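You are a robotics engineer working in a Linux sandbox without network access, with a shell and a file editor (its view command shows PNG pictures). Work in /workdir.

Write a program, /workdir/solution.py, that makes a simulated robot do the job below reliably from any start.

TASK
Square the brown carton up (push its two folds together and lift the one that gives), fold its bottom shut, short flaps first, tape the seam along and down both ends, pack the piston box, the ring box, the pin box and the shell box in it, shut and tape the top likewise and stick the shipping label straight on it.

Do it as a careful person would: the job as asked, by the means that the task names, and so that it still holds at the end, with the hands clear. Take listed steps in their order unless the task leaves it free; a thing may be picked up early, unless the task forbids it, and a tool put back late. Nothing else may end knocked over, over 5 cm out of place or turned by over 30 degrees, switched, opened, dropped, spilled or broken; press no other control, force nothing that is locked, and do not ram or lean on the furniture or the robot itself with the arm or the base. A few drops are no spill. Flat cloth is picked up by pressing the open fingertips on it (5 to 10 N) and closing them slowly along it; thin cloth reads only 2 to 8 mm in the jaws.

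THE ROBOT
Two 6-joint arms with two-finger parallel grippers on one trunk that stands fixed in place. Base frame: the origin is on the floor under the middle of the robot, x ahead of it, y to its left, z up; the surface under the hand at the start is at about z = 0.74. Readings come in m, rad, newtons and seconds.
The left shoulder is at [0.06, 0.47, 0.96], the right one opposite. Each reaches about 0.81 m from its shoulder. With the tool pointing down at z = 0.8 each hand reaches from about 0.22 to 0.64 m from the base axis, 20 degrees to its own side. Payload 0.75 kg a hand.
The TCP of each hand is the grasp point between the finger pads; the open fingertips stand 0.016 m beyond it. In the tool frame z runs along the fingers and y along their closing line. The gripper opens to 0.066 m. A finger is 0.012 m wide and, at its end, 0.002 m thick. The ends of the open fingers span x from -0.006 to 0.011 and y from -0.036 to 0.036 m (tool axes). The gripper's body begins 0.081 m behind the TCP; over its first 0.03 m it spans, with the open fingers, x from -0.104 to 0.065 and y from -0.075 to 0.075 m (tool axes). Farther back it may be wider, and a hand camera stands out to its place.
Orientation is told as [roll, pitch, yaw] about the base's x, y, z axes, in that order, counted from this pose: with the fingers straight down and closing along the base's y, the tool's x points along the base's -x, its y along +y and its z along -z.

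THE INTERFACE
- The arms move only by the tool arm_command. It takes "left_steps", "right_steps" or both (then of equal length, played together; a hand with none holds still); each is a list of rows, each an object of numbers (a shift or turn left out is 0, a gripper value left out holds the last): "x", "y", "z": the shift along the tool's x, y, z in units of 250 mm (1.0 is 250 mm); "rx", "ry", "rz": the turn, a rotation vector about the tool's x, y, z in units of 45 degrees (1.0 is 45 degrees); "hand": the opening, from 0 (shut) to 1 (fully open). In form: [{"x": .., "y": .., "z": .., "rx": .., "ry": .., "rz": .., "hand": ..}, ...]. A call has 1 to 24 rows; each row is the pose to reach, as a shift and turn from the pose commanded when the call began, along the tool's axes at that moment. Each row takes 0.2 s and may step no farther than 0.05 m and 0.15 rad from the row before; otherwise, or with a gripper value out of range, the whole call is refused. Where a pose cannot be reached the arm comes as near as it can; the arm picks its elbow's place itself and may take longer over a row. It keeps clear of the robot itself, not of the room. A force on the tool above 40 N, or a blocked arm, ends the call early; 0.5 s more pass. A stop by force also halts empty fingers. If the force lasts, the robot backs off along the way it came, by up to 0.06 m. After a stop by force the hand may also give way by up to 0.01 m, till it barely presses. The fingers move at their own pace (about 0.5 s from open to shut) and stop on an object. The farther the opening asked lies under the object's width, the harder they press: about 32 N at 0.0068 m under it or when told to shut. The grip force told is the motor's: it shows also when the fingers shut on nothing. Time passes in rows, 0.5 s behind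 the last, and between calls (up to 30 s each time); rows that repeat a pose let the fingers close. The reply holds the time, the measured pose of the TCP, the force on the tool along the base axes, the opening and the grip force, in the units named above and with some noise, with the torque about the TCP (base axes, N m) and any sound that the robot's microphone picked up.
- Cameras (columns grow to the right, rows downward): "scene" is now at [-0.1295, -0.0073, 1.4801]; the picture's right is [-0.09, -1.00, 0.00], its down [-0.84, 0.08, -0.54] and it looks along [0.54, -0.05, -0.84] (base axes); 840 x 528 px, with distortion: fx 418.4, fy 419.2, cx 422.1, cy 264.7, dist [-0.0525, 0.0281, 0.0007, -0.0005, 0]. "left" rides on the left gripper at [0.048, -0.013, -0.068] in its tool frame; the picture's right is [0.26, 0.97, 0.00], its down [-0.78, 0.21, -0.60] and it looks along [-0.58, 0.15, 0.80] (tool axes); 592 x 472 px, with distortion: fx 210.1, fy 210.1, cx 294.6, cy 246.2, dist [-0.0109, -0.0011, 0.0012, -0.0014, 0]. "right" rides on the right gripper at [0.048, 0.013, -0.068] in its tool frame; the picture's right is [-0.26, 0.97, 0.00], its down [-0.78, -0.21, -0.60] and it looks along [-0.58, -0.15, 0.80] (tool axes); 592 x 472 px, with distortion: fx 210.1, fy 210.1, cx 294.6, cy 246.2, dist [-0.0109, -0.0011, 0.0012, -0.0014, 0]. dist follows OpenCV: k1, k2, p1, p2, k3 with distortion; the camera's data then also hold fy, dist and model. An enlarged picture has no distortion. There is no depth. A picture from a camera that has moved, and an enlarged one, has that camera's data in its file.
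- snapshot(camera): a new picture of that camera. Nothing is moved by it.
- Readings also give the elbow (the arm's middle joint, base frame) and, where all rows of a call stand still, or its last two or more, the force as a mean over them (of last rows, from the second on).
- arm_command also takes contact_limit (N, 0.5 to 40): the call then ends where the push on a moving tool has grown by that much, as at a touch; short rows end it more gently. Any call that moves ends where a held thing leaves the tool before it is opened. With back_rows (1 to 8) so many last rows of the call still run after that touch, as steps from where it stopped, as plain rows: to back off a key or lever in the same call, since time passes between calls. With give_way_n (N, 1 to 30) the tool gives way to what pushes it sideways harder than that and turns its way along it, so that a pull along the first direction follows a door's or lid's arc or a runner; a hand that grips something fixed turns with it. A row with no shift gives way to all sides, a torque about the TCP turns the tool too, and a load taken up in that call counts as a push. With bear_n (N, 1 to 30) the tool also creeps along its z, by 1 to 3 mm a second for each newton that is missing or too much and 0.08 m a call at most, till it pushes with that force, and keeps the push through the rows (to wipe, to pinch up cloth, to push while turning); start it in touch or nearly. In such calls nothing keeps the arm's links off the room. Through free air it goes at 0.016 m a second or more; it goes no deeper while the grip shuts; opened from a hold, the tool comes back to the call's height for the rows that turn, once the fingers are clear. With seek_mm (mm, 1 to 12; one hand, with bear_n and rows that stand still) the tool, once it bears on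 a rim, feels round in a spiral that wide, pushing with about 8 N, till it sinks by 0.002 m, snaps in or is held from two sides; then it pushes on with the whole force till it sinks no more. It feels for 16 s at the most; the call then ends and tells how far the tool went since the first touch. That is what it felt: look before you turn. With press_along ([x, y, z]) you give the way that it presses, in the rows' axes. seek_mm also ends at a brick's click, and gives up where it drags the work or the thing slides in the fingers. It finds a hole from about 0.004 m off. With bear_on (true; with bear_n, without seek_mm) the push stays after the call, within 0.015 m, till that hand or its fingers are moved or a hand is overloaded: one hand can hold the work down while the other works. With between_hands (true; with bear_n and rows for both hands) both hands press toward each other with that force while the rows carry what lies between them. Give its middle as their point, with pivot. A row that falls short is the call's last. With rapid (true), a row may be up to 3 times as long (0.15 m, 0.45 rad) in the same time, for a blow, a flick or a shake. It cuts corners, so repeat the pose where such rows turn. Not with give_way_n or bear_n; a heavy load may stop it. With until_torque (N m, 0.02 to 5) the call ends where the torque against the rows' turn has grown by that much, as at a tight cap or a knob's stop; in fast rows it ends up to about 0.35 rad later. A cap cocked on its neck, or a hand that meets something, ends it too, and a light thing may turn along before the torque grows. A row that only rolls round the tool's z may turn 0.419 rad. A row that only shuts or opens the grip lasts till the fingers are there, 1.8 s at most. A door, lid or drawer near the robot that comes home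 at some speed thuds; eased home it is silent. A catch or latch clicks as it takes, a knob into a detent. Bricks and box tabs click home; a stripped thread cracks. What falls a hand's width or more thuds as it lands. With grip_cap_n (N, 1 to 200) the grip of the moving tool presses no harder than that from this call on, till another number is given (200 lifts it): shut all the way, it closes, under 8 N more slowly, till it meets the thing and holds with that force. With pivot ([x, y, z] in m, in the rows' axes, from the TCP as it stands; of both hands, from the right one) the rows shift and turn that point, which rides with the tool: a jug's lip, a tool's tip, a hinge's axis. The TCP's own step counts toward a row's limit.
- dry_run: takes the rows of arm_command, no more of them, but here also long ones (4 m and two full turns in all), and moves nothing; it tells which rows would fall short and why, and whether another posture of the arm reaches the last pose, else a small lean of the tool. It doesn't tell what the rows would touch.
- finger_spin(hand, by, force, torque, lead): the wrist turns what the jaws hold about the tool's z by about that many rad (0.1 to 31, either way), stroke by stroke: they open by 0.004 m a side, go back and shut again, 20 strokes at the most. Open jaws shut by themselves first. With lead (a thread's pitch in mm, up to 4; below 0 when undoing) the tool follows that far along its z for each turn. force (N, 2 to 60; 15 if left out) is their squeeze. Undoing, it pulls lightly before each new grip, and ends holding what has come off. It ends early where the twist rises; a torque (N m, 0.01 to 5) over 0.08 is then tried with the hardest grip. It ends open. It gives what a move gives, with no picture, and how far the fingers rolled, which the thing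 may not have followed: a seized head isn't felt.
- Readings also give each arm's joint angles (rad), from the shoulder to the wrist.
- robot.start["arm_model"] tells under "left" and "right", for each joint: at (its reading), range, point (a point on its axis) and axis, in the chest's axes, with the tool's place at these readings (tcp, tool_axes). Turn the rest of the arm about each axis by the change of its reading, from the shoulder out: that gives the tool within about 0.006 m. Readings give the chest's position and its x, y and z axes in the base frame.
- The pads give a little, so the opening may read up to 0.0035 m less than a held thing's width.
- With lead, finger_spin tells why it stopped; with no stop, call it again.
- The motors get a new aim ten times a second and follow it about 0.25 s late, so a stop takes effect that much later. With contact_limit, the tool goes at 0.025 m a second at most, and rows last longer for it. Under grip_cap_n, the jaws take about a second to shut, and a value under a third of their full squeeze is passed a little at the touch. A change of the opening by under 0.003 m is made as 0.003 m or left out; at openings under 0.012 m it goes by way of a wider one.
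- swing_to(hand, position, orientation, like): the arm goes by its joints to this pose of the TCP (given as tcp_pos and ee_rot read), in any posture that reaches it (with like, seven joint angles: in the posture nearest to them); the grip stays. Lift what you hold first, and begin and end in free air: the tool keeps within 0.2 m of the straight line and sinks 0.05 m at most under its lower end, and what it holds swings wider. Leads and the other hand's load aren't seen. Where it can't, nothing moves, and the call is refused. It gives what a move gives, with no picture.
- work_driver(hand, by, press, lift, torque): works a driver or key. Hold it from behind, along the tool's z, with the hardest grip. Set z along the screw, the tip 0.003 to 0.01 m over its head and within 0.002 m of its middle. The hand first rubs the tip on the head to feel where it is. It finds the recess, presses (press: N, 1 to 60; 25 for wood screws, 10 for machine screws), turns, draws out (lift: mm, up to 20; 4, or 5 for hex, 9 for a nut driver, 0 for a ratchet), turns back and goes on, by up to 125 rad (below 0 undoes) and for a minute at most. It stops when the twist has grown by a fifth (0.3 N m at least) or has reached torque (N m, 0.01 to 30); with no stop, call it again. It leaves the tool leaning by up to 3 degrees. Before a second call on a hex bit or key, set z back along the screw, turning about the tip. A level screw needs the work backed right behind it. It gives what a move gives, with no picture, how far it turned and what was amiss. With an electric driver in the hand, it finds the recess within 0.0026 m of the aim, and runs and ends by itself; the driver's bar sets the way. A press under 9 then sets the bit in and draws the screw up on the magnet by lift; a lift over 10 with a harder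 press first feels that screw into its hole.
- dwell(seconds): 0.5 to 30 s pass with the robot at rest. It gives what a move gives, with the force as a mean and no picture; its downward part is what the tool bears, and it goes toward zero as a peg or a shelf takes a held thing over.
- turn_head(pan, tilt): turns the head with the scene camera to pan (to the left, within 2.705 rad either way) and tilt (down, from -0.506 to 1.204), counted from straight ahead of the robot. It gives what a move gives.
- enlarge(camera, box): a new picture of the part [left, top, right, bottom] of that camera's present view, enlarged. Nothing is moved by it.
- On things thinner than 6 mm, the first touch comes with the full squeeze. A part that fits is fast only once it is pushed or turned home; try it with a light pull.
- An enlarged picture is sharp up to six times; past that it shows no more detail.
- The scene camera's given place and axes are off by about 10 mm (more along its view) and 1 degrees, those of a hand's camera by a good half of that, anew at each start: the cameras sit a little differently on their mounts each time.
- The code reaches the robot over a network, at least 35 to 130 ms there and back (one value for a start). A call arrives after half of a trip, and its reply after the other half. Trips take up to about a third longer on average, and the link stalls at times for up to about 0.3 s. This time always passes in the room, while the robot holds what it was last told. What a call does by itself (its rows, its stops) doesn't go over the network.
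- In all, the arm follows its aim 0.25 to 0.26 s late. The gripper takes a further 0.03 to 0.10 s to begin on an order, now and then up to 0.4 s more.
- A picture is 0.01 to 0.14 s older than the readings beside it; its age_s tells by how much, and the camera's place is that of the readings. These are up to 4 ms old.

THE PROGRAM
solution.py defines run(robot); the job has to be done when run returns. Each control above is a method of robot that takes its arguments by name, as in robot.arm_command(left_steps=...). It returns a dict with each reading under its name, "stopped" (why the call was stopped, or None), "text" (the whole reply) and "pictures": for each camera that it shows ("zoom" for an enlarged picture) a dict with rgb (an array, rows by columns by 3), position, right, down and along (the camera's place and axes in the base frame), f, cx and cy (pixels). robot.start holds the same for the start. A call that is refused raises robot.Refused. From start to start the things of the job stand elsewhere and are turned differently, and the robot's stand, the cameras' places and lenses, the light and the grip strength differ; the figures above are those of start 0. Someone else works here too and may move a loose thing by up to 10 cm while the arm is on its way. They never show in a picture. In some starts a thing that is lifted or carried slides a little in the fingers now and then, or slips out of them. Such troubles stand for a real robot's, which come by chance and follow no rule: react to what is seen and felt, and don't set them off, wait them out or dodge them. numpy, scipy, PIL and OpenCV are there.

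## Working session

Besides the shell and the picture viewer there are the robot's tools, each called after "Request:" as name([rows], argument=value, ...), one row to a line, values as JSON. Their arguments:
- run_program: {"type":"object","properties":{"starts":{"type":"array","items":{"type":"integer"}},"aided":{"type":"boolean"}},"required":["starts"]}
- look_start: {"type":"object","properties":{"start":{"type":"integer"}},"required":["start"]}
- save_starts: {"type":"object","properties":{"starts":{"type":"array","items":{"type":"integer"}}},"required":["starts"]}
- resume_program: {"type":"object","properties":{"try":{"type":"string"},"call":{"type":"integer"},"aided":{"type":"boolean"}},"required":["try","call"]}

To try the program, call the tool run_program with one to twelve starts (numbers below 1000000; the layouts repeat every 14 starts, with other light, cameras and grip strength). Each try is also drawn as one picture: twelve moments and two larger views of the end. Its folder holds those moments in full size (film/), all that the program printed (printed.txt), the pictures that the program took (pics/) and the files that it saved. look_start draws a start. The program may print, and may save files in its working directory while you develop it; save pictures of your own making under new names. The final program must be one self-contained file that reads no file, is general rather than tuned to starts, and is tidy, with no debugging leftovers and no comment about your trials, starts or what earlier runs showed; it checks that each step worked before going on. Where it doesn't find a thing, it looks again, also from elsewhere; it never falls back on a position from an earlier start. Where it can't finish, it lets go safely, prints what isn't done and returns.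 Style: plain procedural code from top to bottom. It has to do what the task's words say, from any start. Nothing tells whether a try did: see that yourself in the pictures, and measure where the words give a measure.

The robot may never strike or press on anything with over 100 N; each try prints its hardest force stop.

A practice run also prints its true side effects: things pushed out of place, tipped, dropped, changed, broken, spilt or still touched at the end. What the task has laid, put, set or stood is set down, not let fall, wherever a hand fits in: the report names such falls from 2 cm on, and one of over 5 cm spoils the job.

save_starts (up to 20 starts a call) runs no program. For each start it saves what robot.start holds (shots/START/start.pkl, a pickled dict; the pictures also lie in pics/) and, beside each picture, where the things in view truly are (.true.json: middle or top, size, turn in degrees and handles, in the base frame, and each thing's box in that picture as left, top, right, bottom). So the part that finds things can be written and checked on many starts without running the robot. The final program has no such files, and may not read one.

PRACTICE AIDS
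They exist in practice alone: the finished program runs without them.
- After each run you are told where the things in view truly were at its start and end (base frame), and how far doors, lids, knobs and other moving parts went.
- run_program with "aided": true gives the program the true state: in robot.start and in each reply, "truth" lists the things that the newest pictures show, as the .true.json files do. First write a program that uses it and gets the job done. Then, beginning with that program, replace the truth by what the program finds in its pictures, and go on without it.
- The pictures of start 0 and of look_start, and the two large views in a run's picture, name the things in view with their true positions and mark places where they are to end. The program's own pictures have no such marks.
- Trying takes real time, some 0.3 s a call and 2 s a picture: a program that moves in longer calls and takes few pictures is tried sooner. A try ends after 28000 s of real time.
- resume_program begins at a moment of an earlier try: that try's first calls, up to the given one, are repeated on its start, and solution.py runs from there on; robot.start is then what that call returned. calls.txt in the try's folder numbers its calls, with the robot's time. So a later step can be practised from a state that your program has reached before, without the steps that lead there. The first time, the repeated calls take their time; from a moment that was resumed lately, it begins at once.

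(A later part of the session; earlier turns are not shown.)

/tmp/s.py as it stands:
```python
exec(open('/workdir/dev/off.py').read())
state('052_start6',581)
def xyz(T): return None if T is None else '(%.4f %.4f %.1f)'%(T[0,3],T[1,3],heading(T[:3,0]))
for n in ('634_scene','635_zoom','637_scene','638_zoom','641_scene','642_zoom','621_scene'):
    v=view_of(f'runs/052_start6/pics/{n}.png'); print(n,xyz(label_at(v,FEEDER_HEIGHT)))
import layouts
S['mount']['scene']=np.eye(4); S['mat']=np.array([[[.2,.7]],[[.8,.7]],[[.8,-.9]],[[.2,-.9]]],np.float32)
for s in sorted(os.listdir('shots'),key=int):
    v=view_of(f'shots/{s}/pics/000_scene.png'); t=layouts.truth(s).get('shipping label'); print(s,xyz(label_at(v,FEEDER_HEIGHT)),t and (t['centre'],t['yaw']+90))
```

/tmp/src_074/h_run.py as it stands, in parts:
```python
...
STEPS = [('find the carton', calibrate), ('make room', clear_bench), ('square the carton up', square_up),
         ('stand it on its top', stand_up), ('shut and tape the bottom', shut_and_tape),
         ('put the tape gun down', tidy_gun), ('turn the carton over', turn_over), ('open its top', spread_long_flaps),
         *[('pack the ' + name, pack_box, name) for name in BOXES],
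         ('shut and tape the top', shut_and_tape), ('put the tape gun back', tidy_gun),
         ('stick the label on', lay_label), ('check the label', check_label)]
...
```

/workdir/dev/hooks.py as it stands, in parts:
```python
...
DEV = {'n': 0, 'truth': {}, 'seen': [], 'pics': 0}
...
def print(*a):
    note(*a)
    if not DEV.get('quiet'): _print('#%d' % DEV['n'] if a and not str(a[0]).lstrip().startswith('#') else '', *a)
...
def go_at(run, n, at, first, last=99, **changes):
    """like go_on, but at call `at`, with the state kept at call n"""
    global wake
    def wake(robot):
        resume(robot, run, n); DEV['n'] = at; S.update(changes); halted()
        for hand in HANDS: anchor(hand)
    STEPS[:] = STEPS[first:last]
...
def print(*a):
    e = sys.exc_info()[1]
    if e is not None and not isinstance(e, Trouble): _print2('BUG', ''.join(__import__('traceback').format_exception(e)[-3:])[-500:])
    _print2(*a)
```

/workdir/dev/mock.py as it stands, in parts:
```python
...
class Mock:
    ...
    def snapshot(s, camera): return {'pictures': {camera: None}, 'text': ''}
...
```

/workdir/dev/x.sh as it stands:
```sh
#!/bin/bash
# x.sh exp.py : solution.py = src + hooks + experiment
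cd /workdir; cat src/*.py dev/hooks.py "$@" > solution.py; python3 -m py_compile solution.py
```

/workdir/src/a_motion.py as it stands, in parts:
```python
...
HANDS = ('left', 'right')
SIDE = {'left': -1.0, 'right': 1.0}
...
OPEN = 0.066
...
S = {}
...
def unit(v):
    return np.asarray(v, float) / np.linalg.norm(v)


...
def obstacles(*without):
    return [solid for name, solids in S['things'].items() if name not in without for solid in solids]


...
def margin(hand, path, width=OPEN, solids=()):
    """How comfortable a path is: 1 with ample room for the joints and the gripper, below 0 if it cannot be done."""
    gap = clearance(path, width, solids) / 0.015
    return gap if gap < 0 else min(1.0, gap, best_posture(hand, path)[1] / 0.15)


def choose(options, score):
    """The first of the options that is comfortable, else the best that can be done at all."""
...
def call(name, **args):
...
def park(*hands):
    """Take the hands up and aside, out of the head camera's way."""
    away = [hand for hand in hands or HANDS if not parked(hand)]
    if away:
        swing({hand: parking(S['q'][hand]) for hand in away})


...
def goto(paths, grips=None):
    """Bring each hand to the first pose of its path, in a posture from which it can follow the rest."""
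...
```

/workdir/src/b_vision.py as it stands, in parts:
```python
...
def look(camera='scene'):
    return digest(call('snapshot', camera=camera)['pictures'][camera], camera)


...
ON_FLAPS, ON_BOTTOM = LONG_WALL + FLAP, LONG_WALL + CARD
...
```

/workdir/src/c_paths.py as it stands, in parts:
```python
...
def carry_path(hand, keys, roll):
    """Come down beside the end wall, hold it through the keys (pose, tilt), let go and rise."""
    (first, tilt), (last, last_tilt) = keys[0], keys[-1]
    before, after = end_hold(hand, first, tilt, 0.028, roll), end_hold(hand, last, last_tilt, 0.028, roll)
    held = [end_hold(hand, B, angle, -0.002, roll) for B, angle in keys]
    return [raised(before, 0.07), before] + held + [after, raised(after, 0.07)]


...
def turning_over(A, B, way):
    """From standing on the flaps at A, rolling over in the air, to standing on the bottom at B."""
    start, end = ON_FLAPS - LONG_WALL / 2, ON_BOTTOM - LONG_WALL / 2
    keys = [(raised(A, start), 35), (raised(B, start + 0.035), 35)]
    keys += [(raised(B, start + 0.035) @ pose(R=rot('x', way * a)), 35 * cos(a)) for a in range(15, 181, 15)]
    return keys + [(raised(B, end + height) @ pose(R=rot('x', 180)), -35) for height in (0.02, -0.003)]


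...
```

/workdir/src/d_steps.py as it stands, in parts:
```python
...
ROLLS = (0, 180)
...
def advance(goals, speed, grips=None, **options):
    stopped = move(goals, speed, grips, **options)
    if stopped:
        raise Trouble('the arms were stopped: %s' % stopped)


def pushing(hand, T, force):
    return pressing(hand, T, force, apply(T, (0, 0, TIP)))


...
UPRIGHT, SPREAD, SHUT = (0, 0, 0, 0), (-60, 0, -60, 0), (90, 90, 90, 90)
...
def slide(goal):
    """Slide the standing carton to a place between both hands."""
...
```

View /workdir/m3.png

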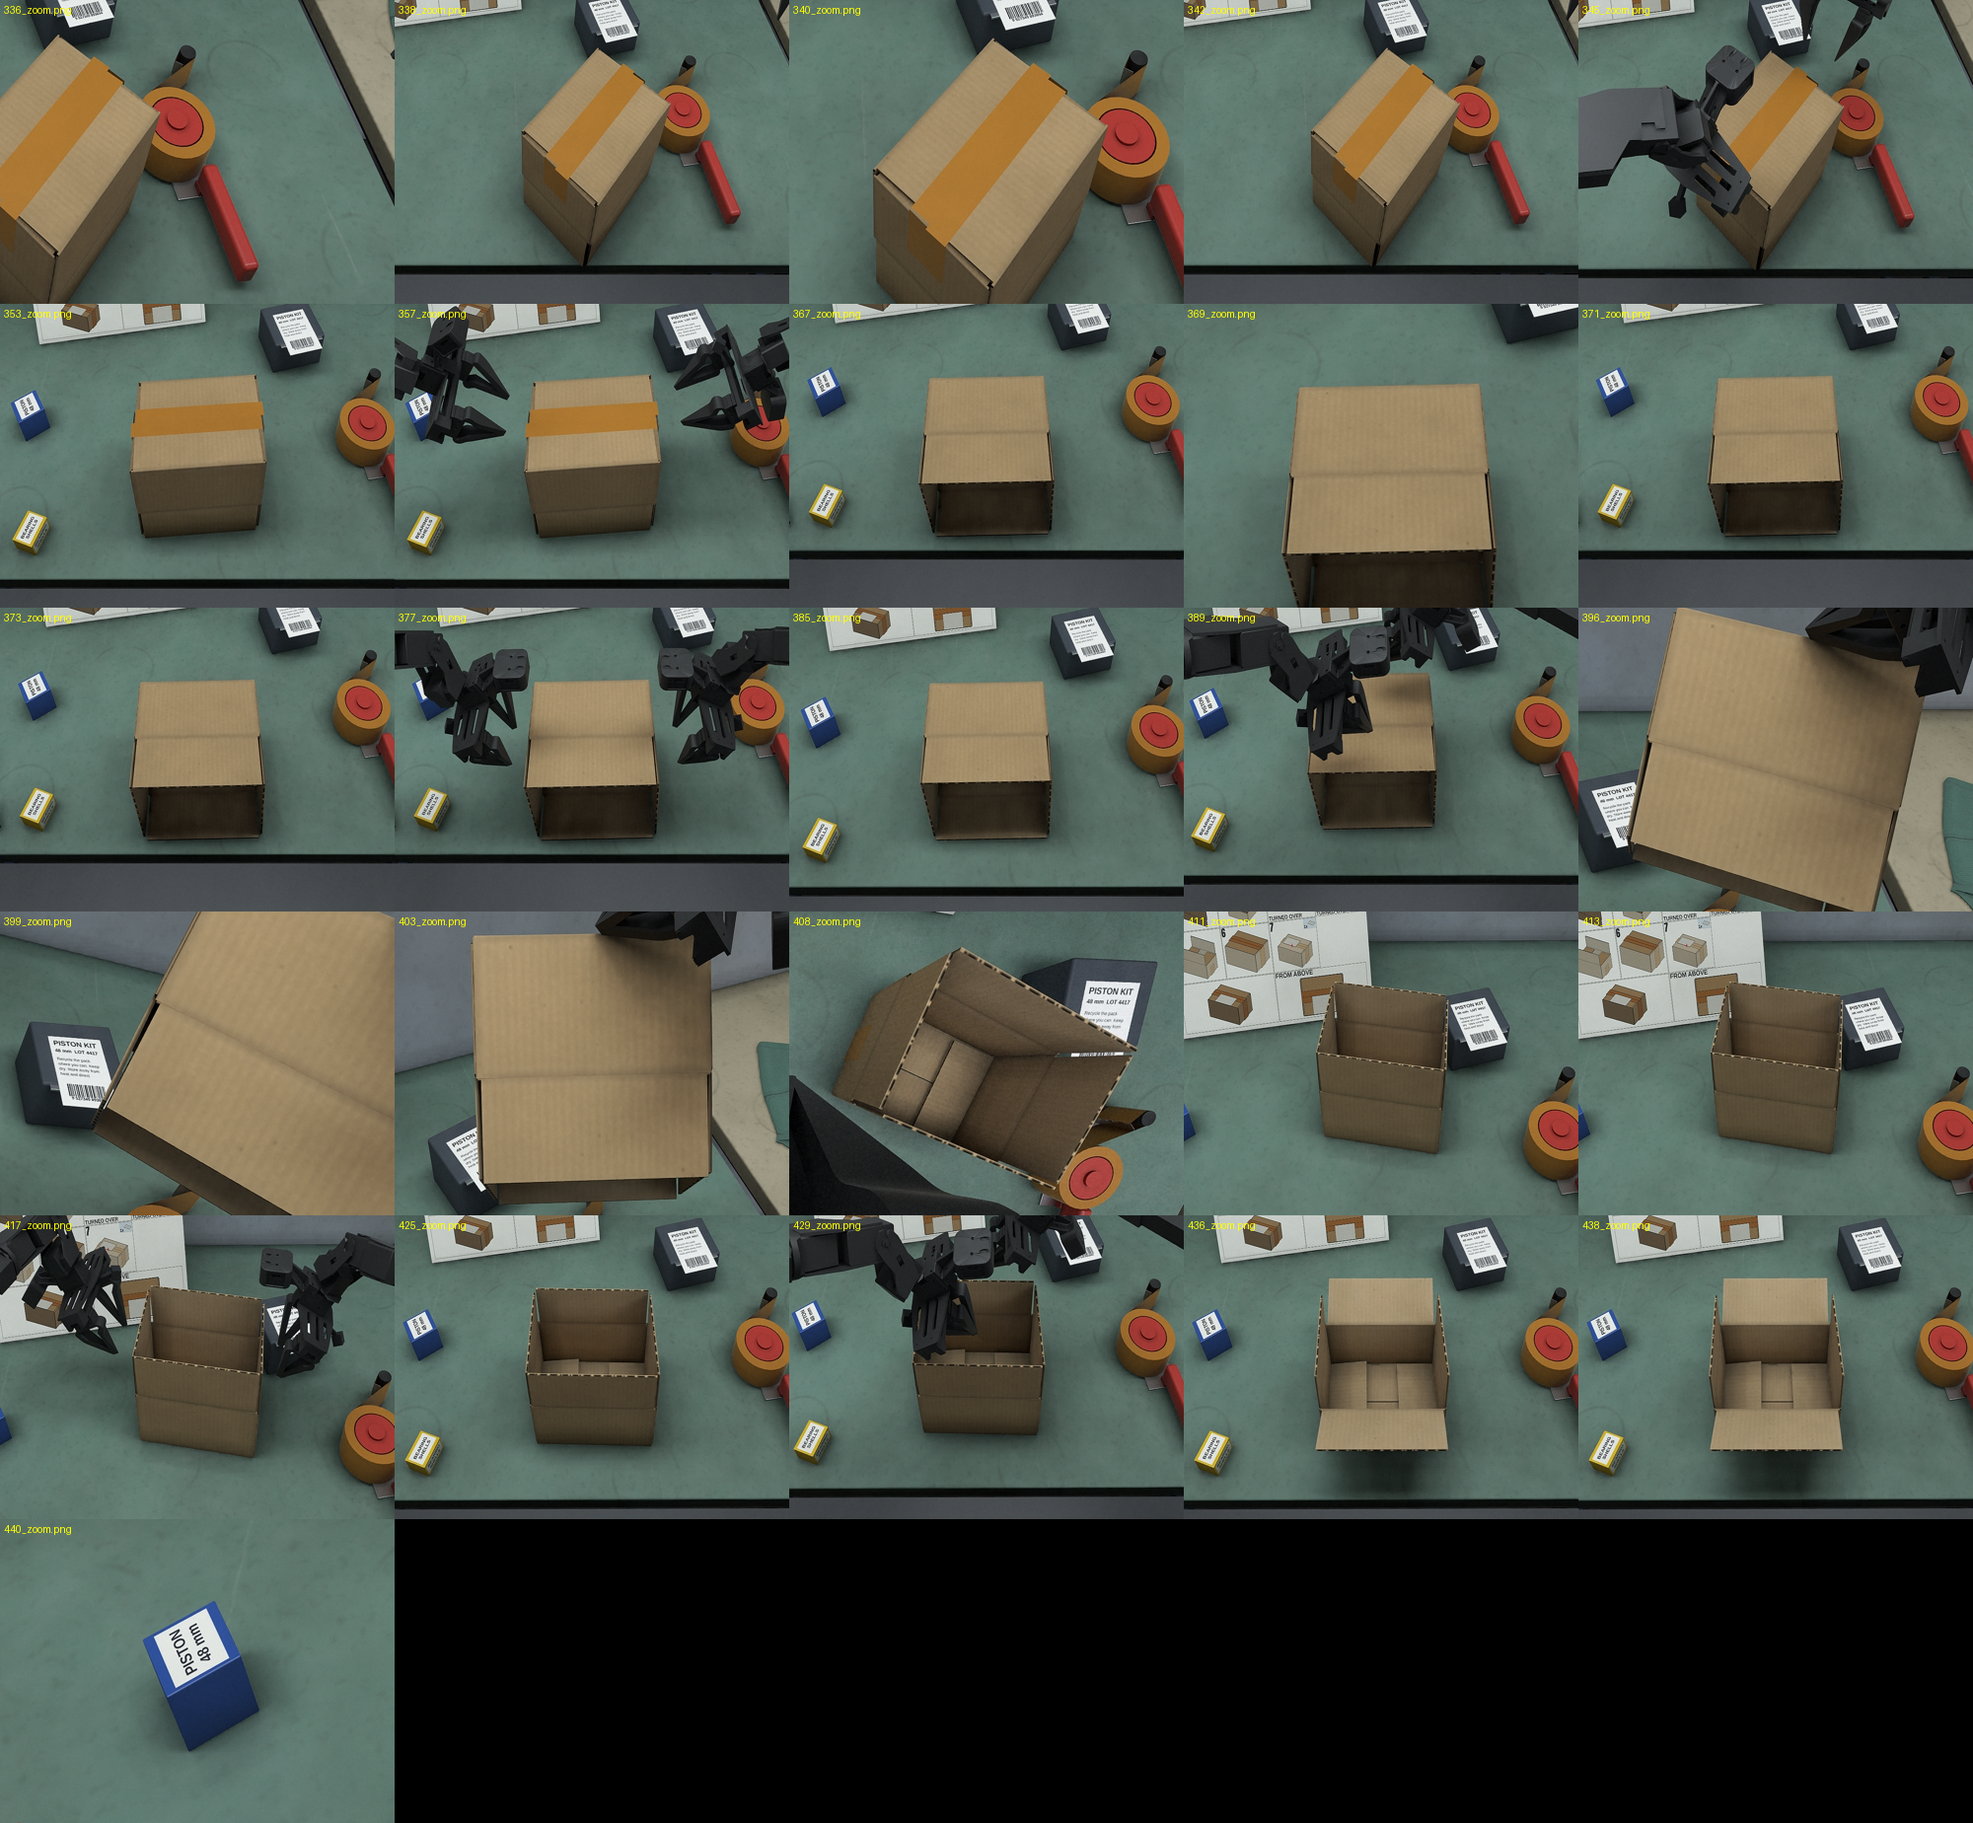

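```bash
cd /workdir && cat > solution.py <<'EOF'
def run(robot):
    r = robot.snapshot(camera='scene')
    robot.enlarge(camera='scene', box=[270, 200, 590, 450])
    robot.snapshot(camera='left')
    robot.snapshot(camera='right')
    for t in r.get('truth', []):
        if t['name'] == 'brown carton':
            print({k: t[k] for k in t if k in ('centre', 'yaw', 'tilt')})
    for h in ('left', 'right'):
        print(h, r[h + '_tcp_pos'], r[h + '_ee_rot'], r[h + '_wrist_force'], r[h + '_opening'])
    print(robot.start.get('text', '')[-300:])
EOF
```

```text
(no output)
```

Request:
resume_program(try="078_start2000", call=329, aided=true)

```text
start 2000: the program crashed; ended at 606 s after 4 calls; force stops 0; side effects: pk carton right is still touched; pk carton left is still touched; picture: runs/079_start2000/film.png
truly, at the start (base frame, m): brown carton middle [0.461, 0.123, 0.742], turned -72.0 degrees; piston box middle [0.646, 0.112, 0.766], turned -57.0 degrees; brown carton inside top [0.419, 0.109, 0.818], turned -72.0 degrees; ring box middle [0.496, 0.387, 0.75], turned -52.0 degrees; pin box middle [0.382, 0.285, 0.752], turned -120.0 degrees; shell box middle [0.294, 0.326, 0.754], turned -17.0 degrees; shipping label middle [0.672, -0.2, 0.815], turned -76.0 degrees; brown carton back bottom flap middle [0.422, -0.047, 0.751], turned to 0.0 degrees (shut 90.0, open 0.0); brown carton left bottom flap middle [0.371, 0.126, 0.748], turned to 0.0 degrees (shut 90.0, open 0.0); brown carton front bottom flap middle [0.376, 0.096, 0.742], turned to 0.0 degrees (shut 90.0, open 0.0); brown carton left wall middle [0.452, 0.152, 0.748], turned to 2.0 degrees (shut 90.0, open 0.0); brown carton back wall middle [0.507, -0.02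, 0.751], turned to 178.0 degrees (shut 90.0, open 0.0); brown carton left top flap middle [0.533, 0.178, 0.748], turned to 0.0 degrees (shut 90.0, open 0.0); brown carton front top flap middle [0.546, 0.15, 0.742], turned to 0.0 degrees (shut 90.0, open 0.0); brown carton back top flap middle [0.592, 0.008, 0.751], turned to 0.0 degrees (shut 90.0, open 0.0)
truly, at the end (base frame, m): brown carton middle [0.367, 0.021, 0.828], turned -89.0 degrees; piston box middle [0.509, 0.385, 0.766], turned 35.0 degrees; brown carton inside top [0.338, 0.024, 0.912], turned -89.0 degrees; ring box middle [0.37, 0.483, 0.75], turned 138.0 degrees; pin box middle [0.287, 0.421, 0.752], turned 34.0 degrees; shell box middle [0.294, 0.326, 0.754], turned -17.0 degrees; shipping label middle [0.672, -0.2, 0.815], turned -76.0 degrees; brown carton left wall middle [0.38, 0.128, 0.9], turned to 87.5 degrees (shut 90.0, open 0.0); brown carton right wall middle [0.384, -0.086, 0.908], turned to 87.4 degrees (shut 90.0, open 0.0); brown carton left bottom flap middle [0.338, 0.089, 0.908], turned to 95.2 degrees (shut 90.0, open 0.0); brown carton right bottom flap middle [0.342, -0.048, 0.916], turned to 95.7 degrees (shut 90.0, open 0.0); brown carton right top flap middle [0.467, -0.084, 0.891], turned to 0.1 degrees (shut 90.0, open 0.0); brown carton left top flap middle [0.463, 0.129, 0.883], turned to -0.0 degrees (shut 90.0, open 0.0); brown carton front bottom flap middle [0.325, 0.022, 0.876], turned to 90.4 degrees (shut 90.0, open 0.0); brown carton back bottom flap middle [0.34, 0.019, 0.952], turned to 90.4 degrees (shut 90.0, open 0.0); brown carton back wall middle [0.397, 0.021, 0.979], turned to 92.6 degrees (shut 90.0, open 0.0)
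truly, parts that move: brown carton back bottom flap turns from 90 (shut) to 0 (open) degrees: 0 at the start, 0 to 90.5 on the way, 90.4 at the end; brown carton left bottom flap turns from 90 (shut) to 0 (open) degrees: 0 at the start, 0 to 164.7 on the way, 95.2 at the end; brown carton front bottom flap turns from 90 (shut) to 0 (open) degrees: 0 at the start, 0 to 90.6 on the way, 90.4 at the end; brown carton left wall turns from 90 (shut) to 0 (open) degrees: 2 at the start, 2 to 135 on the way, 87.5 at the end; brown carton back wall turns from 90 (shut) to 0 (open) degrees: 178 at the start, 45 to 178 on the way, 92.6 at the end; brown carton left top flap turns from 90 (shut) to 0 (open) degrees: 0 at the start, 0 to 0 on the way, -0 at the end; brown carton front top flap turns from 90 (shut) to 0 (open) degrees: 0 at the start, 0 to 9 on the way, 0.5 at the end; brown carton back top flap turns from 90 (shut) to 0 (open) degrees: 0 at the start, -0.8 to 2 on the way, 1.4 at the end
{'centre': [0.366, 0.021, 0.828], 'yaw': -89.0, 'tilt': 12}
Traceback (most recent call last):
  File "solution.py", line 10, in run
    print(h, r[h + '_tcp_pos'], r[h + '_ee_rot'], r[h + '_wrist_force'], r[h + '_opening'])
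             ~^^^^^^^^^^^^^^^^
KeyError: 'left_tcp_pos'
```

Request:
resume_program(try="078_start2000", call=330, aided=true)

```text
start 2000: the program crashed; ended at 611 s after 4 calls; force stops 0; side effects: pk carton right is still touched; pk carton left is still touched; picture: runs/080_start2000/film.png
truly, at the start (base frame, m): brown carton middle [0.461, 0.123, 0.742], turned -72.0 degrees; piston box middle [0.646, 0.112, 0.766], turned -57.0 degrees; brown carton inside top [0.419, 0.109, 0.818], turned -72.0 degrees; ring box middle [0.496, 0.387, 0.75], turned -52.0 degrees; pin box middle [0.382, 0.285, 0.752], turned -120.0 degrees; shell box middle [0.294, 0.326, 0.754], turned -17.0 degrees; shipping label middle [0.672, -0.2, 0.815], turned -76.0 degrees; brown carton back bottom flap middle [0.422, -0.047, 0.751], turned to 0.0 degrees (shut 90.0, open 0.0); brown carton left bottom flap middle [0.371, 0.126, 0.748], turned to 0.0 degrees (shut 90.0, open 0.0); brown carton front bottom flap middle [0.376, 0.096, 0.742], turned to 0.0 degrees (shut 90.0, open 0.0); brown carton left wall middle [0.452, 0.152, 0.748], turned to 2.0 degrees (shut 90.0, open 0.0); brown carton back wall middle [0.507, -0.02, 0.751], turned to 178.0 degrees (shut 90.0, open 0.0); brown carton left top flap middle [0.533, 0.178, 0.748], turned to 0.0 degrees (shut 90.0, open 0.0); brown carton front top flap middle [0.546, 0.15, 0.742], turned to 0.0 degrees (shut 90.0, open 0.0); brown carton back top flap middle [0.592, 0.008, 0.751], turned to 0.0 degrees (shut 90.0, open 0.0)
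truly, at the end (base frame, m): brown carton middle [0.455, 0.023, 0.914], turned -91.0 degrees; piston box middle [0.509, 0.385, 0.766], turned 35.0 degrees; brown carton inside top [0.408, 0.024, 0.838], turned -91.0 degrees; ring box middle [0.37, 0.483, 0.75], turned 138.0 degrees; pin box middle [0.287, 0.421, 0.752], turned 34.0 degrees; shell box middle [0.294, 0.326, 0.754], turned -17.0 degrees; shipping label middle [0.672, -0.2, 0.815], turned -76.0 degrees; brown carton left wall middle [0.389, 0.128, 0.877], turned to 87.5 degrees (shut 90.0, open 0.0); brown carton right wall middle [0.385, -0.086, 0.878], turned to 87.4 degrees (shut 90.0, open 0.0); brown carton right top flap middle [0.346, -0.084, 0.954], turned to 0.1 degrees (shut 90.0, open 0.0); brown carton left top flap middle [0.35, 0.129, 0.952], turned to -0.0 degrees (shut 90.0, open 0.0); brown carton left bottom flap middle [0.411, 0.089, 0.839], turned to 93.3 degrees (shut 90.0, open 0.0); brown carton right bottom flap middle [0.405, -0.048, 0.838], turned to 93.7 degrees (shut 90.0, open 0.0); brown carton front bottom flap middle [0.445, 0.023, 0.851], turned to 90.4 degrees (shut 90.0, open 0.0); brown carton front top flap middle [0.414, 0.025, 0.992], turned to 0.5 degrees (shut 90.0, open 0.0); brown carton back bottom flap middle [0.377, 0.018, 0.815], turned to 90.4 degrees (shut 90.0, open 0.0)
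truly, parts that move: brown carton back bottom flap turns from 90 (shut) to 0 (open) degrees: 0 at the start, 0 to 90.4 on the way, 90.4 at the end; brown carton left bottom flap turns from 90 (shut) to 0 (open) degrees: 0 at the start, 0 to 95.3 on the way, 93.3 at the end; brown carton front bottom flap turns from 90 (shut) to 0 (open) degrees: 0 at the start, 0 to 90.4 on the way, 90.4 at the end; brown carton left wall turns from 90 (shut) to 0 (open) degrees: 2 at the start, 2 to 87.5 on the way, 87.5 at the end; brown carton back wall turns from 90 (shut) to 0 (open) degrees: 178 at the start, 92.6 to 178 on the way, 92.6 at the end; brown carton left top flap turns from 90 (shut) to 0 (open) degrees: 0 at the start, 0 to 0 on the way, -0 at the end; brown carton front top flap turns from 90 (shut) to 0 (open) degrees: 0 at the start, 0 to 0.5 on the way, 0.5 at the end; brown carton back top flap turns from 90 (shut) to 0 (open) degrees: 0 at the start, 0 to 0 on the way, 0 at the end
{'centre': [0.455, 0.023, 0.913], 'yaw': -91.0, 'tilt': 118}
Traceback (most recent call last):
  File "solution.py", line 10, in run
    print(h, r[h + '_tcp_pos'], r[h + '_ee_rot'], r[h + '_wrist_force'], r[h + '_opening'])
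             ~^^^^^^^^^^^^^^^^
KeyError: 'left_tcp_pos'
```

```bash
cd /workdir && cat > solution.py <<'EOF'
def run(robot):
    r = robot.snapshot(camera='scene')
    robot.enlarge(camera='scene', box=[270, 200, 590, 450])
    robot.snapshot(camera='left')
    robot.snapshot(camera='right')
    for t in r.get('truth', []):
        if t['name'] == 'brown carton':
            print({k: t[k] for k in t if k in ('centre', 'yaw', 'tilt')})
    r = robot.start
    for h in ('left', 'right'):
        print(h, r[h + '_tcp_pos'], r[h + '_ee_rot'], r[h + '_wrist_force'], r[h + '_opening'], r[h + '_joint angles'])
    print(r['stopped'], [l for l in r['text'].split('\n') if 'heard' in l])
EOF
```

```text
(no output)
```

Request:
resume_program(try="078_start2000", call=331, aided=true)

```text
start 2000: the program ran to its end; ended at 614 s after 4 calls; force stops 0; side effects: pk carton right is still touched; pk carton left is still touched; picture: runs/081_start2000/film.png
truly, at the start (base frame, m): brown carton middle [0.461, 0.123, 0.742], turned -72.0 degrees; piston box middle [0.646, 0.112, 0.766], turned -57.0 degrees; brown carton inside top [0.419, 0.109, 0.818], turned -72.0 degrees; ring box middle [0.496, 0.387, 0.75], turned -52.0 degrees; pin box middle [0.382, 0.285, 0.752], turned -120.0 degrees; shell box middle [0.294, 0.326, 0.754], turned -17.0 degrees; shipping label middle [0.672, -0.2, 0.815], turned -76.0 degrees; brown carton back bottom flap middle [0.422, -0.047, 0.751], turned to 0.0 degrees (shut 90.0, open 0.0); brown carton left bottom flap middle [0.371, 0.126, 0.748], turned to 0.0 degrees (shut 90.0, open 0.0); brown carton front bottom flap middle [0.376, 0.096, 0.742], turned to 0.0 degrees (shut 90.0, open 0.0);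 brown carton left wall middle [0.452, 0.152, 0.748], turned to 2.0 degrees (shut 90.0, open 0.0); brown carton back wall middle [0.507, -0.02, 0.751], turned to 178.0 degrees (shut 90.0, open 0.0); brown carton left top flap middle [0.533, 0.178, 0.748], turned to 0.0 degrees (shut 90.0, open 0.0); brown carton front top flap middle [0.546, 0.15, 0.742], turned to 0.0 degrees (shut 90.0, open 0.0); brown carton back top flap middle [0.592, 0.008, 0.751], turned to 0.0 degrees (shut 90.0, open 0.0)
truly, at the end (base frame, m): brown carton middle [0.425, 0.025, 0.902], turned -90.0 degrees; piston box middle [0.509, 0.385, 0.766], turned 35.0 degrees; ring box middle [0.37, 0.483, 0.75], turned 138.0 degrees; pin box middle [0.287, 0.421, 0.752], turned 34.0 degrees; shell box middle [0.294, 0.326, 0.754], turned -17.0 degrees; shipping label middle [0.672, -0.2, 0.815], turned -76.0 degrees; brown carton right wall middle [0.392, -0.085, 0.832], turned to 87.4 degrees (shut 90.0, open 0.0); brown carton left wall middle [0.393, 0.129, 0.832], turned to 87.4 degrees (shut 90.0, open 0.0); brown carton right bottom flap middle [0.431, -0.047, 0.812], turned to 93.6 degrees (shut 90.0, open 0.0); brown carton left bottom flap middle [0.434, 0.091, 0.815], turned to 93.2 degrees (shut 90.0, open 0.0); brown carton right top flap middle [0.315, -0.084, 0.869], turned to 0.1 degrees (shut 90.0, open 0.0); brown carton left top flap middle [0.316, 0.13, 0.868], turned to -0.0 degrees (shut 90.0, open 0.0); brown carton back bottom flap middle [0.422, 0.019, 0.776], turned to 90.3 degrees (shut 90.0, open 0.0); brown carton back wall middle [0.36, 0.019, 0.763], turned to 92.6 degrees (shut 90.0, open 0.0); brown carton front bottom flap middle [0.454, 0.025, 0.846], turned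 to 90.4 degrees (shut 90.0, open 0.0); brown carton back top flap middle [0.28, 0.02, 0.801], turned to 1.1 degrees (shut 90.0, open 0.0)
truly, parts that move: brown carton back bottom flap turns from 90 (shut) to 0 (open) degrees: 0 at the start, 0 to 90.4 on the way, 90.3 at the end; brown carton left bottom flap turns from 90 (shut) to 0 (open) degrees: 0 at the start, 0 to 95.3 on the way, 93.2 at the end; brown carton front bottom flap turns from 90 (shut) to 0 (open) degrees: 0 at the start, 0 to 90.4 on the way, 90.4 at the end; brown carton left wall turns from 90 (shut) to 0 (open) degrees: 2 at the start, 2 to 87.5 on the way, 87.4 at the end; brown carton back wall turns from 90 (shut) to 0 (open) degrees: 178 at the start, 92.6 to 178 on the way, 92.6 at the end; brown carton left top flap turns from 90 (shut) to 0 (open) degrees: 0 at the start, 0 to 0 on the way, -0 at the end; brown carton front top flap turns from 90 (shut) to 0 (open) degrees: 0 at the start, 0 to 0.5 on the way, 0.5 at the end; brown carton back top flap turns from 90 (shut) to 0 (open) degrees: 0 at the start, 0 to 1.1 on the way, 1.1 at the end
{'centre': [0.426, 0.025, 0.902], 'yaw': -90.0, 'tilt': 154}
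left [0.378, 0.1463, 0.818] [-0.003, 0.935, 1.548] [-4.1, 11.0, 6.4] 0.0603 [0.469, 0.52, 0.0, 2.063, -1.595, -0.812, -2.424]
right [0.3621, -0.0963, 0.8197] [-0.072, -0.892, 1.73] [-2.9, -13.3, 10.6] 0.0603 [0.611, 0.536, 0.0, 1.976, 1.504, 0.731, -2.344]
None []
```

```bash
cd /workdir; grep -n "def seam_share" -A14 src/*.py; grep -n "def shut_and_tape" -A32 src/e_tape.py; grep -n "def wake" -A22 src/*.py
```

```text
src/e_tape.py:227:def seam_share(C, H):
src/e_tape.py-228-    seam = [(x, 0, H + CARD) for x in np.linspace(-0.09, 0.09, 10)]
src/e_tape.py-229-    return taped_share(look_closely(look(), apply(C, seam[4]), 0.13), C, seam, vec(0.008, 0.014, 0))
src/e_tape.py-230-
src/e_tape.py-231-
src/e_tape.py-232-def well_taped():
src/e_tape.py-233-    """Look at the seam from above and at each end with the hand on its side."""
src/e_tape.py-234-    C, H = see_standing(), S['rim']
src/e_tape.py-235-    if seam_share(C, H) < 1:
src/e_tape.py-236-        return False
src/e_tape.py-237-    paths = {hand: best_path(hand, [[raised(T, 0.08), T] for T in (
src/e_tape.py-238-        end_hold(hand, raised(C, H), tilt, 0.065, roll) for tilt in (55, 70) for roll in ROLLS)]) for hand in HANDS}
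src/e_tape.py-239-    goto(paths, dict.fromkeys(HANDS, OPEN))
src/e_tape.py-240-    advance({hand: paths[hand][1] for hand in HANDS}, 0.12)
src/e_tape.py-241-    spots = {hand: [(SIDE[hand] * END, 0, H - z) for z in (0.012, 0.025, 0.038)] for hand in HANDS}
248:def shut_and_tape():
249-    """Fold the short flaps, then the long ones, and tape the seam."""
250-    if S['flaps'] != SHUT:
251-        fold_short_flaps()
252-    elif well_taped():
253-        return
254-    G = see_gun()
255-    see_label()
256-    if taping_margin(S['taping']) < 0.3:
257-        S['taping'] = taping_place()
258-    fold_long_flaps(slide(before_folding(S['taping'], S['rim'])), S['rim'])
259-    if min(rolling_margins(S['carton'], S['rim'])) < 0:
260-        raise Trouble('the carton has shifted out of reach of the tape gun')
261-    take_gun(G)
262-    check_standing()
263-    lay_tape(S['carton'], S['rim'])
264-    put_gun_back()
265-    if not well_taped():
266-        raise Trouble('the tape does not run all along the seam and down both ends')
src/b_vision.py:630:def wake(robot):
src/b_vision.py-631-    S.update(robot=robot, now=robot.start, heard='', sent={}, aim={}, q={}, load=dict.fromkeys(HANDS, NO_LOAD),
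src/b_vision.py-632-             way=dict.fromkeys(HANDS, np.zeros(6)), offset=dict.fromkeys(HANDS, np.zeros(6)),
src/b_vision.py-633-             mount=dict.fromkeys(HANDS + ('scene',), np.eye(4)), things={}, held=None, dropped=set(), alarms=0)
src/b_vision.py-634-    S.update({'label hold': None, 'mat tint': {}})
src/b_vision.py-635-    halted()
src/b_vision.py-636-    call('turn_head', pan=0.0, tilt=0.8)
src/b_vision.py-637-    for hand in HANDS:
src/b_vision.py-638-        anchor(hand)
src/b_vision.py-639-    park()
```

```bash
cd /workdir && for r in runs/077_*; do echo $r $(grep -E "MARK.*(turn_over|spread_long)" $r/notes.txt | awk '{print $2}' | tr '\n' ' '); done; cat dev/ed.py; nproc
```

```text
runs/077_start126 303 335
runs/077_start128 326 358
runs/077_start129 392 424
runs/077_start130 304 336
runs/077_start131 354 386
runs/077_start132 310 342
runs/077_start133 311 343
runs/077_start134 368 400
runs/077_start135 304 336
runs/077_start137 252 284
runs/077_start138 302 345
runs/077_start139 318 350
def sub(f, a, b, n=1):
    s=open(f).read(); assert s.count(a)>=1, (f,a); 
    if n==1: assert s.count(a)==1,(f,a,s.count(a))
    open(f,'w').write(s.replace(a,b))
def between(f,a,b,new):
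    s=open(f).read(); i=s.index(a); j=s.index(b,i) if b else len(s); open(f,'w').write(s[:i]+new+s[j:])
A,B,C,D,E,F,G,R=['/workdir/src/%s.py'%n for n in 'a_motion b_vision c_paths d_steps e_tape f_pack g_label h_run'.split()]
2
```

```bash
cd /workdir && cat > dev/e_turn.py <<'EOF'


def roll_now():
    look()
    t = DEV['truth']['brown carton']
    return '%s/%.0f' % (t.get('tilt', 0), t['yaw'])


def roll_trial(force, widths):
    S.update(rim=ON_FLAPS, flaps=SHUT)
    C = slide(S['packing'])
    ways = [turning_over(C, S['packing'], way) for way in (1, -1)]
    options = [{hand: carry_path(hand, keys, roll) for hand, roll in zip(HANDS, rolls)}
               for keys in ways for rolls in itertools.product(ROLLS, ROLLS)]
    paths = choose(options, lambda paths: min(margin(hand, paths[hand], OPEN, obstacles()) for hand in HANDS))
    goto(paths, dict(zip(HANDS, widths)))
    held = {hand: [] for hand in HANDS}
    for left, right in zip(paths['left'][2:-2], paths['right'][2:-2]):
        for hand, T in zip(HANDS, (left, right)):
            held[hand].append(pushing(hand, T, -SIDE[hand] * force * unit(right[:3, 3] - left[:3, 3])))
    advance({hand: paths[hand][1] for hand in HANDS}, 0.1)
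    advance({hand: held[hand][0] for hand in HANDS}, 0.04)
    out = []
    for a, b in ((1, 2), (2, 6), (6, 10), (10, 14)):
        advance({hand: held[hand][a:b] for hand in HANDS}, 0.07, turn=0.4)
        out.append(roll_now())
    call('dwell', seconds=2); out.append(roll_now())
    forces = [np.round(S['now'][h + '_wrist_force'][1]) for h in HANDS]
    advance({hand: held[hand][12:0:-1] for hand in HANDS}, 0.07, turn=0.4)
    out.append(roll_now())
    advance({hand: [held[hand][0], paths[hand][1]] for hand in HANDS}, 0.04)
    advance({hand: paths[hand][0] for hand in HANDS}, 0.1)
    park()
    print('force', force, widths, 'tilt/yaw at 0,60,120,180,180,0:', *out, 'after', roll_now(), forces)


def trials():
    for force, widths in ((11, (0.06, 0.06)), (8, (0.06, 0.06)), (11, (0.06, 0.02)), (5, (0.06, 0.06))):
        roll_trial(force, widths)


STEPS[6:] = [('trials', trials)]
EOF
dev/x.sh dev/e_turn.py
```

```text
(no output)
```

Request:
run_program(starts=[2000], aided=true)

```text
start 2000: the program ran to its end; ended at 769 s after 423 calls; force stops 0; side effects: none; picture: runs/082_start2000/film.png
truly, at the start (base frame, m): brown carton middle [0.461, 0.123, 0.742], turned -72.0 degrees; piston box middle [0.646, 0.112, 0.766], turned -57.0 degrees; brown carton inside top [0.419, 0.109, 0.818], turned -72.0 degrees; ring box middle [0.496, 0.387, 0.75], turned -52.0 degrees; pin box middle [0.382, 0.285, 0.752], turned -120.0 degrees; shell box middle [0.294, 0.326, 0.754], turned -17.0 degrees; shipping label middle [0.672, -0.2, 0.815], turned -76.0 degrees; brown carton back bottom flap middle [0.422, -0.047, 0.751], turned to 0.0 degrees (shut 90.0, open 0.0); brown carton left bottom flap middle [0.371, 0.126, 0.748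], turned to 0.0 degrees (shut 90.0, open 0.0); brown carton front bottom flap middle [0.376, 0.096, 0.742], turned to 0.0 degrees (shut 90.0, open 0.0); brown carton left wall middle [0.452, 0.152, 0.748], turned to 2.0 degrees (shut 90.0, open 0.0); brown carton back wall middle [0.507, -0.02, 0.751], turned to 178.0 degrees (shut 90.0, open 0.0); brown carton left top flap middle [0.533, 0.178, 0.748], turned to 0.0 degrees (shut 90.0, open 0.0); brown carton front top flap middle [0.546, 0.15, 0.742], turned to 0.0 degrees (shut 90.0, open 0.0); brown carton back top flap middle [0.592, 0.008, 0.751], turned to 0.0 degrees (shut 90.0, open 0.0)
truly, at the end (base frame, m): brown carton middle [0.307, 0.012, 0.866], turned -84.0 degrees; piston box middle [0.51, 0.385, 0.766], turned 35.0 degrees; brown carton inside top [0.384, 0.02, 0.911], turned -84.0 degrees; ring box middle [0.371, 0.483, 0.75], turned 138.0 degrees; pin box middle [0.289, 0.42, 0.752], turned 33.0 degrees; shell box middle [0.294, 0.326, 0.754], turned -17.0 degrees; shipping label middle [0.672, -0.2, 0.815], turned -76.0 degrees
truly, parts that move: brown carton back bottom flap turns from 90 (shut) to 0 (open) degrees: 0 at the start, 0 to 90.4 on the way, 89.5 at the end; brown carton left bottom flap turns from 90 (shut) to 0 (open) degrees: 0 at the start, 0 to 161.9 on the way, 90.9 at the end; brown carton front bottom flap turns from 90 (shut) to 0 (open) degrees: 0 at the start, 0 to 90.5 on the way, 90 at the end; brown carton left wall turns from 90 (shut) to 0 (open) degrees: 2 at the start, 2 to 135 on the way, 87.5 at the end; brown carton back wall turns from 90 (shut) to 0 (open) degrees: 178 at the start, 45 to 178 on the way, 92.5 at the end; brown carton left top flap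 turns from 90 (shut) to 0 (open) degrees: 0 at the start, 0 to 0 on the way, -0 at the end; brown carton front top flap turns from 90 (shut) to 0 (open) degrees: 0 at the start, 0 to 7 on the way, 1.2 at the end; brown carton back top flap turns from 90 (shut) to 0 (open) degrees: 0 at the start, 0 to 2 on the way, 2 at the end
   #136 put_box STOPPED: stopped in row 5 (left hand): the force on the tool changed by as much as was asked; the c
#345 force 11 (0.06, 0.06) tilt/yaw at 0,60,120,180,180,0: 90/-87 30/-89 30/-91 90/-92 90/-92 90/-87 after 90/-85 [np.float64(9.0), np.float64(-10.0)]
#367 force 8 (0.06, 0.06) tilt/yaw at 0,60,120,180,180,0: 90/-87 30/-89 30/-91 90/-92 90/-92 90/-87 after 90/-84 [np.float64(6.0), np.float64(-5.0)]
#401 force 11 (0.06, 0.02) tilt/yaw at 0,60,120,180,180,0: 91/-87 31/-89 29/-91 89/-92 89/-92 90/-88 after 90/-85 [np.float64(10.0), np.float64(-10.0)]
#423 force 5 (0.06, 0.06) tilt/yaw at 0,60,120,180,180,0: 90/-88 30/-89 29/-91 89/-91 89/-91 91/-87 after 90/-84 [np.float64(3.0), np.float64(-3.0)]
#423 The carton is packed, taped and labelled.
```

```bash
cd /workdir && grep MARK runs/082_start2000/notes.txt | tail -2 && n=$(grep MARK runs/082_start2000/notes.txt | tail -1 | awk '{print $2}') && cat > dev/e_turn2.py <<EOF
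def trials():
    for force, widths in ((5, (0.06, 0.06)), (11, (0.06, 0.06)), (3, (0.06, 0.06)), (11, (0.06, 0.06))):
        roll_trial(force, widths)
STEPS[6:] = [('trials', trials)]
go_at('082_start2000', $n, 322, 6)
EOF
dev/x.sh dev/e_turn.py dev/e_turn2.py
```

```text
MARK 309 tidy_gun  t=563
MARK 311 trials  t=563
```

Request:
resume_program(try="078_start2000", call=322, aided=true)

```text
start 2000: the program ran to its end; ended at 806 s after 115 calls; force stops 0; side effects: none; picture: runs/083_start2000/film.png
truly, at the start (base frame, m): brown carton middle [0.461, 0.123, 0.742], turned -72.0 degrees; piston box middle [0.646, 0.112, 0.766], turned -57.0 degrees; brown carton inside top [0.419, 0.109, 0.818], turned -72.0 degrees; ring box middle [0.496, 0.387, 0.75], turned -52.0 degrees; pin box middle [0.382, 0.285, 0.752], turned -120.0 degrees; shell box middle [0.294, 0.326, 0.754], turned -17.0 degrees; shipping label middle [0.672, -0.2, 0.815], turned -76.0 degrees; brown carton back bottom flap middle [0.422, -0.047, 0.751], turned to 0.0 degrees (shut 90.0, open 0.0); brown carton left bottom flap middle [0.371, 0.126, 0.748], turned to 0.0 degrees (shut 90.0, open 0.0); brown carton front bottom flap middle [0.376, 0.096, 0.742], turned to 0.0 degrees (shut 90.0, open 0.0); brown carton left wall middle [0.452, 0.152, 0.748], turned to 2.0 degrees (shut 90.0, open 0.0); brown carton back wall middle [0.507, -0.02, 0.751], turned to 178.0 degrees (shut 90.0, open 0.0); brown carton left top flap middle [0.533, 0.178, 0.748], turned to 0.0 degrees (shut 90.0, open 0.0); brown carton front top flap middle [0.546, 0.15, 0.742], turned to 0.0 degrees (shut 90.0, open 0.0); brown carton back top flap middle [0.592, 0.008, 0.751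], turned to 0.0 degrees (shut 90.0, open 0.0)
truly, at the end (base frame, m): brown carton middle [0.458, 0.021, 0.792], turned -93.0 degrees; piston box middle [0.509, 0.385, 0.766], turned 35.0 degrees; brown carton inside top [0.381, 0.024, 0.748], turned -93.0 degrees; ring box middle [0.37, 0.483, 0.75], turned 138.0 degrees; pin box middle [0.287, 0.421, 0.752], turned 34.0 degrees; shell box middle [0.294, 0.326, 0.754], turned -17.0 degrees; shipping label middle [0.672, -0.2, 0.815], turned -76.0 degrees
truly, parts that move: brown carton back bottom flap turns from 90 (shut) to 0 (open) degrees: 0 at the start, 0 to 90.5 on the way, 89.7 at the end; brown carton left bottom flap turns from 90 (shut) to 0 (open) degrees: 0 at the start, 0 to 164.7 on the way, 91.3 at the end; brown carton front bottom flap turns from 90 (shut) to 0 (open) degrees: 0 at the start, 0 to 90.6 on the way, 90.2 at the end; brown carton left wall turns from 90 (shut) to 0 (open) degrees: 2 at the start, 2 to 135 on the way, 87.5 at the end; brown carton back wall turns from 90 (shut) to 0 (open) degrees: 178 at the start, 45 to 178 on the way, 92.5 at the end; brown carton left top flap turns from 90 (shut) to 0 (open) degrees: 0 at the start, 0 to 10 on the way, 1.3 at the end; brown carton front top flap turns from 90 (shut) to 0 (open) degrees: 0 at the start, 0 to 9 on the way, 0 at the end; brown carton back top flap turns from 90 (shut) to 0 (open) degrees: 0 at the start, -0.8 to 2 on the way, 0.6 at the end
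#347 force 5 (0.06, 0.06) tilt/yaw at 0,60,120,180,180,0: 90/-88 30/-89 29/-90 89/-91 89/-91 90/-88 after 90/-85 [np.float64(3.0), np.float64(-2.0)]
#381 force 11 (0.06, 0.06) tilt/yaw at 0,60,120,180,180,0: 90/-87 30/-89 29/-91 90/-91 90/-91 90/-88 after 90/-85 [np.float64(10.0), np.float64(-7.0)]
#403 force 3 (0.06, 0.06) tilt/yaw at 0,60,120,180,180,0: 90/-88 31/-89 26/-91 172/-89 173/-89 131/-94 after 90/-83 [np.float64(1.0), np.float64(0.0)]
#437 force 11 (0.06, 0.06) tilt/yaw at 0,60,120,180,180,0: 91/-91 88/-90 88/-90 79/-91 78/-91 61/-91 after 90/-93 [np.float64(3.0), np.float64(-2.0)]
#437 The carton is packed, taped and labelled.
```

```bash
cd /workdir && cat dev/off.py; sed -n 212,231p src/e_tape.py; ls runs/083_start2000/pics | tr '\n' ' ' | cut -c1-1500; ls runs/083_start2000
```

```text
import sys,glob,time,pickle,os; sys.path.insert(0,'/workdir/dev')
import cam
from PIL import Image
for f in sorted(glob.glob('/workdir/src/*.py')): exec(compile(open(f).read(),f,'exec'))
np.set_printoptions(precision=3, suppress=True, linewidth=200)
S['mat tint']={}
def state(run,n=None):
    f=sorted(glob.glob(f'/workdir/runs/{run}/state_*.pkl'),key=lambda f:int(f.split('_')[-1][:-4]))[1] if n is None else f'/workdir/runs/{run}/state_{n}.pkl'
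    s,d=pickle.load(open(f,'rb')); S.update(s); S['mat tint']={k:v if isinstance(v,list) else [v,v] for k,v in S['mat tint'].items()}; return d
def pics(run,kind): return sorted(glob.glob(f'/workdir/runs/{run}/pics/*_{kind}.png'),key=lambda f:int(os.path.basename(f).split('_')[0]))
def view_of(f,camera='scene'):
    p=cam.load(f); v=digest(p,camera); v['rgb']=p['rgb']; return v
def overlay(v,parts,col=(255,0,255),im=None):
    im=v['rgb'].copy() if im is None else im
    for part in parts: cv2.polylines(im,[cv2.convexHull(np.clip(pixels(v,part),-5000,5000).round().astype(np.int32))],True,col,1)
    return im
def classes(v):
    im=np.full(v['rgb'].shape,128,np.uint8)
    for k,c in dict(mat=(60,110,100),dark=(0,0,0),white=(255,255,255),brown=(170,120,70),orange=(255,128,0),yellow=(255,255,0),red=(255,0,0),blue=(0,0,255),green=(0,255,0)).items(): im[v[k]]=c
    return im
def save(tiles,cols,name='m1.png',scale=1):
    h=max(t.shape[0] for t in tiles); w=max(t.shape[1] for t in tiles); out=np.zeros((h*((len(tiles)+cols-1)//cols),w*cols,3),np.uint8)
    for i,t in enumerate(tiles): out[i//cols*h:i//cols*h+t.shape[0],i%cols*w:i%cols*w+t.shape[1]]=t
    Image.fromarray(cv2.resize(out,None,fx=scale,fy=scale,interpolation=cv2.INTER_AREA if scale<1 else cv2.INTER_NEAREST)).save('/workdir/'+name)
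def pic_at(run,n):
    """the picture file that call n took"""
    L=cam.log(run); kind=lambda e:'zoom' if e[1]=='enlarge' else e[2]['camera'] if e[1]=='snapshot' else None
    k=kind(L[n]); lines=open(f'/workdir/runs/{run}/calls.txt').read().split('\n'); first=min(L)
    if k=='zoom': return pics(run,'zoom')[sum(1 for m in L if m<n and L[m][1]=='enlarge')]
    pose0=None
    for f in pics(run,k):
        p=cam.load(f)
    return None
def zooms(run):
    L=cam.log(run); return dict(zip([n for n in sorted(L) if L[n][1]=='enlarge'],pics(run,'zoom')))
def truth_at(L,n,name):
    for m in range(n,0,-1):
        for t in L[m][3].get('truth',[]) if m in L else []:
            if t['name']==name: return t
_LOGS={}
def log_of(run):
    if run not in _LOGS: _LOGS.clear(); _LOGS[run]=cam.log(run)
    return _LOGS[run]
def pic(run,n):
    L=log_of(run); calls=[m for m in sorted(L) if L[m][1] in ('snapshot','enlarge')]
    return [f for f in pics(run,'*') if not os.path.basename(f).startswith('000')][-len(calls):][calls.index(n)]
def view_at(run,n):
    L=log_of(run); _,name,args,r,st=L[n]; S.update(st); S['now']=cam.reading(L,n)
    return view_of(pic(run,n),args['camera'])
            S['dropped'].discard('tape gun')
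            return
        S['dropped'].add('tape gun')
        take_gun(G)
        put_gun_back()
    raise Trouble('the tape gun does not come to lie at its place')


def taped_share(view, C, spots, half):
    """The share of these spots of the carton at which the picture shows tape rather than bare card."""
    patches = [drawn(view, [block(C @ pose(point), -half, half)]) for point in spots]
    tape, card = view['orange'], view['brown'] & ~view['orange']
    return np.mean([(patch & tape).sum() > (patch & card).sum() for patch in patches])


def seam_share(C, H):
    seam = [(x, 0, H + CARD) for x in np.linspace(-0.09, 0.09, 10)]
    return taped_share(look_closely(look(), apply(C, seam[4]), 0.13), C, seam, vec(0.008, 0.014, 0))


364_zoom.json 364_zoom.png 367_scene.json 367_scene.png 368_zoom.json 368_zoom.png 374_scene.json 374_scene.png 376_scene.json 376_scene.png 378_scene.json 378_scene.png 380_scene.json 380_scene.png 382_scene.json 382_scene.png 385_scene.json 385_scene.png 389_scene.json 389_scene.png 390_scene.json 390_scene.png 391_zoom.json 391_zoom.png 393_scene.json 393_scene.png 394_zoom.json 394_zoom.png 401_scene.json 401_scene.png 402_zoom.json 402_zoom.png 408_scene.json 408_scene.png 410_scene.json 410_scene.png 412_scene.json 412_scene.png 414_scene.json 414_scene.png 416_scene.json 416_scene.png 419_scene.json 419_scene.png 423_scene.json 423_scene.png 424_scene.json 424_scene.png 425_zoom.json 425_zoom.png 430_scene.json 430_scene.png 432_scene.json 432_scene.png 434_scene.json 434_scene.png 436_scene.json 436_scene.png 438_scene.json 438_scene.png 441_scene.json 441_scene.png 445_scene.json 445_scene.png 446_scene.json 446_scene.png 447_zoom.json 447_zoom.png 449_scene.json 449_scene.png 450_zoom.json 450_zoom.png 457_scene.json 457_scene.png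 458_zoom.json 458_zoom.png 464_scene.json 464_scene.png 466_scene.json 466_scene.png 468_scene.json 468_scene.png 470_scene.json 470_scene.png 472_scene.json 472_scene.png 475_scene.json 475_scene.png 479_scene.json 479_scene.png 
calls.txt
film
film.png
log.pkl
notes.txt
pics
printed.txt
solution.py
state_324.pkl
```

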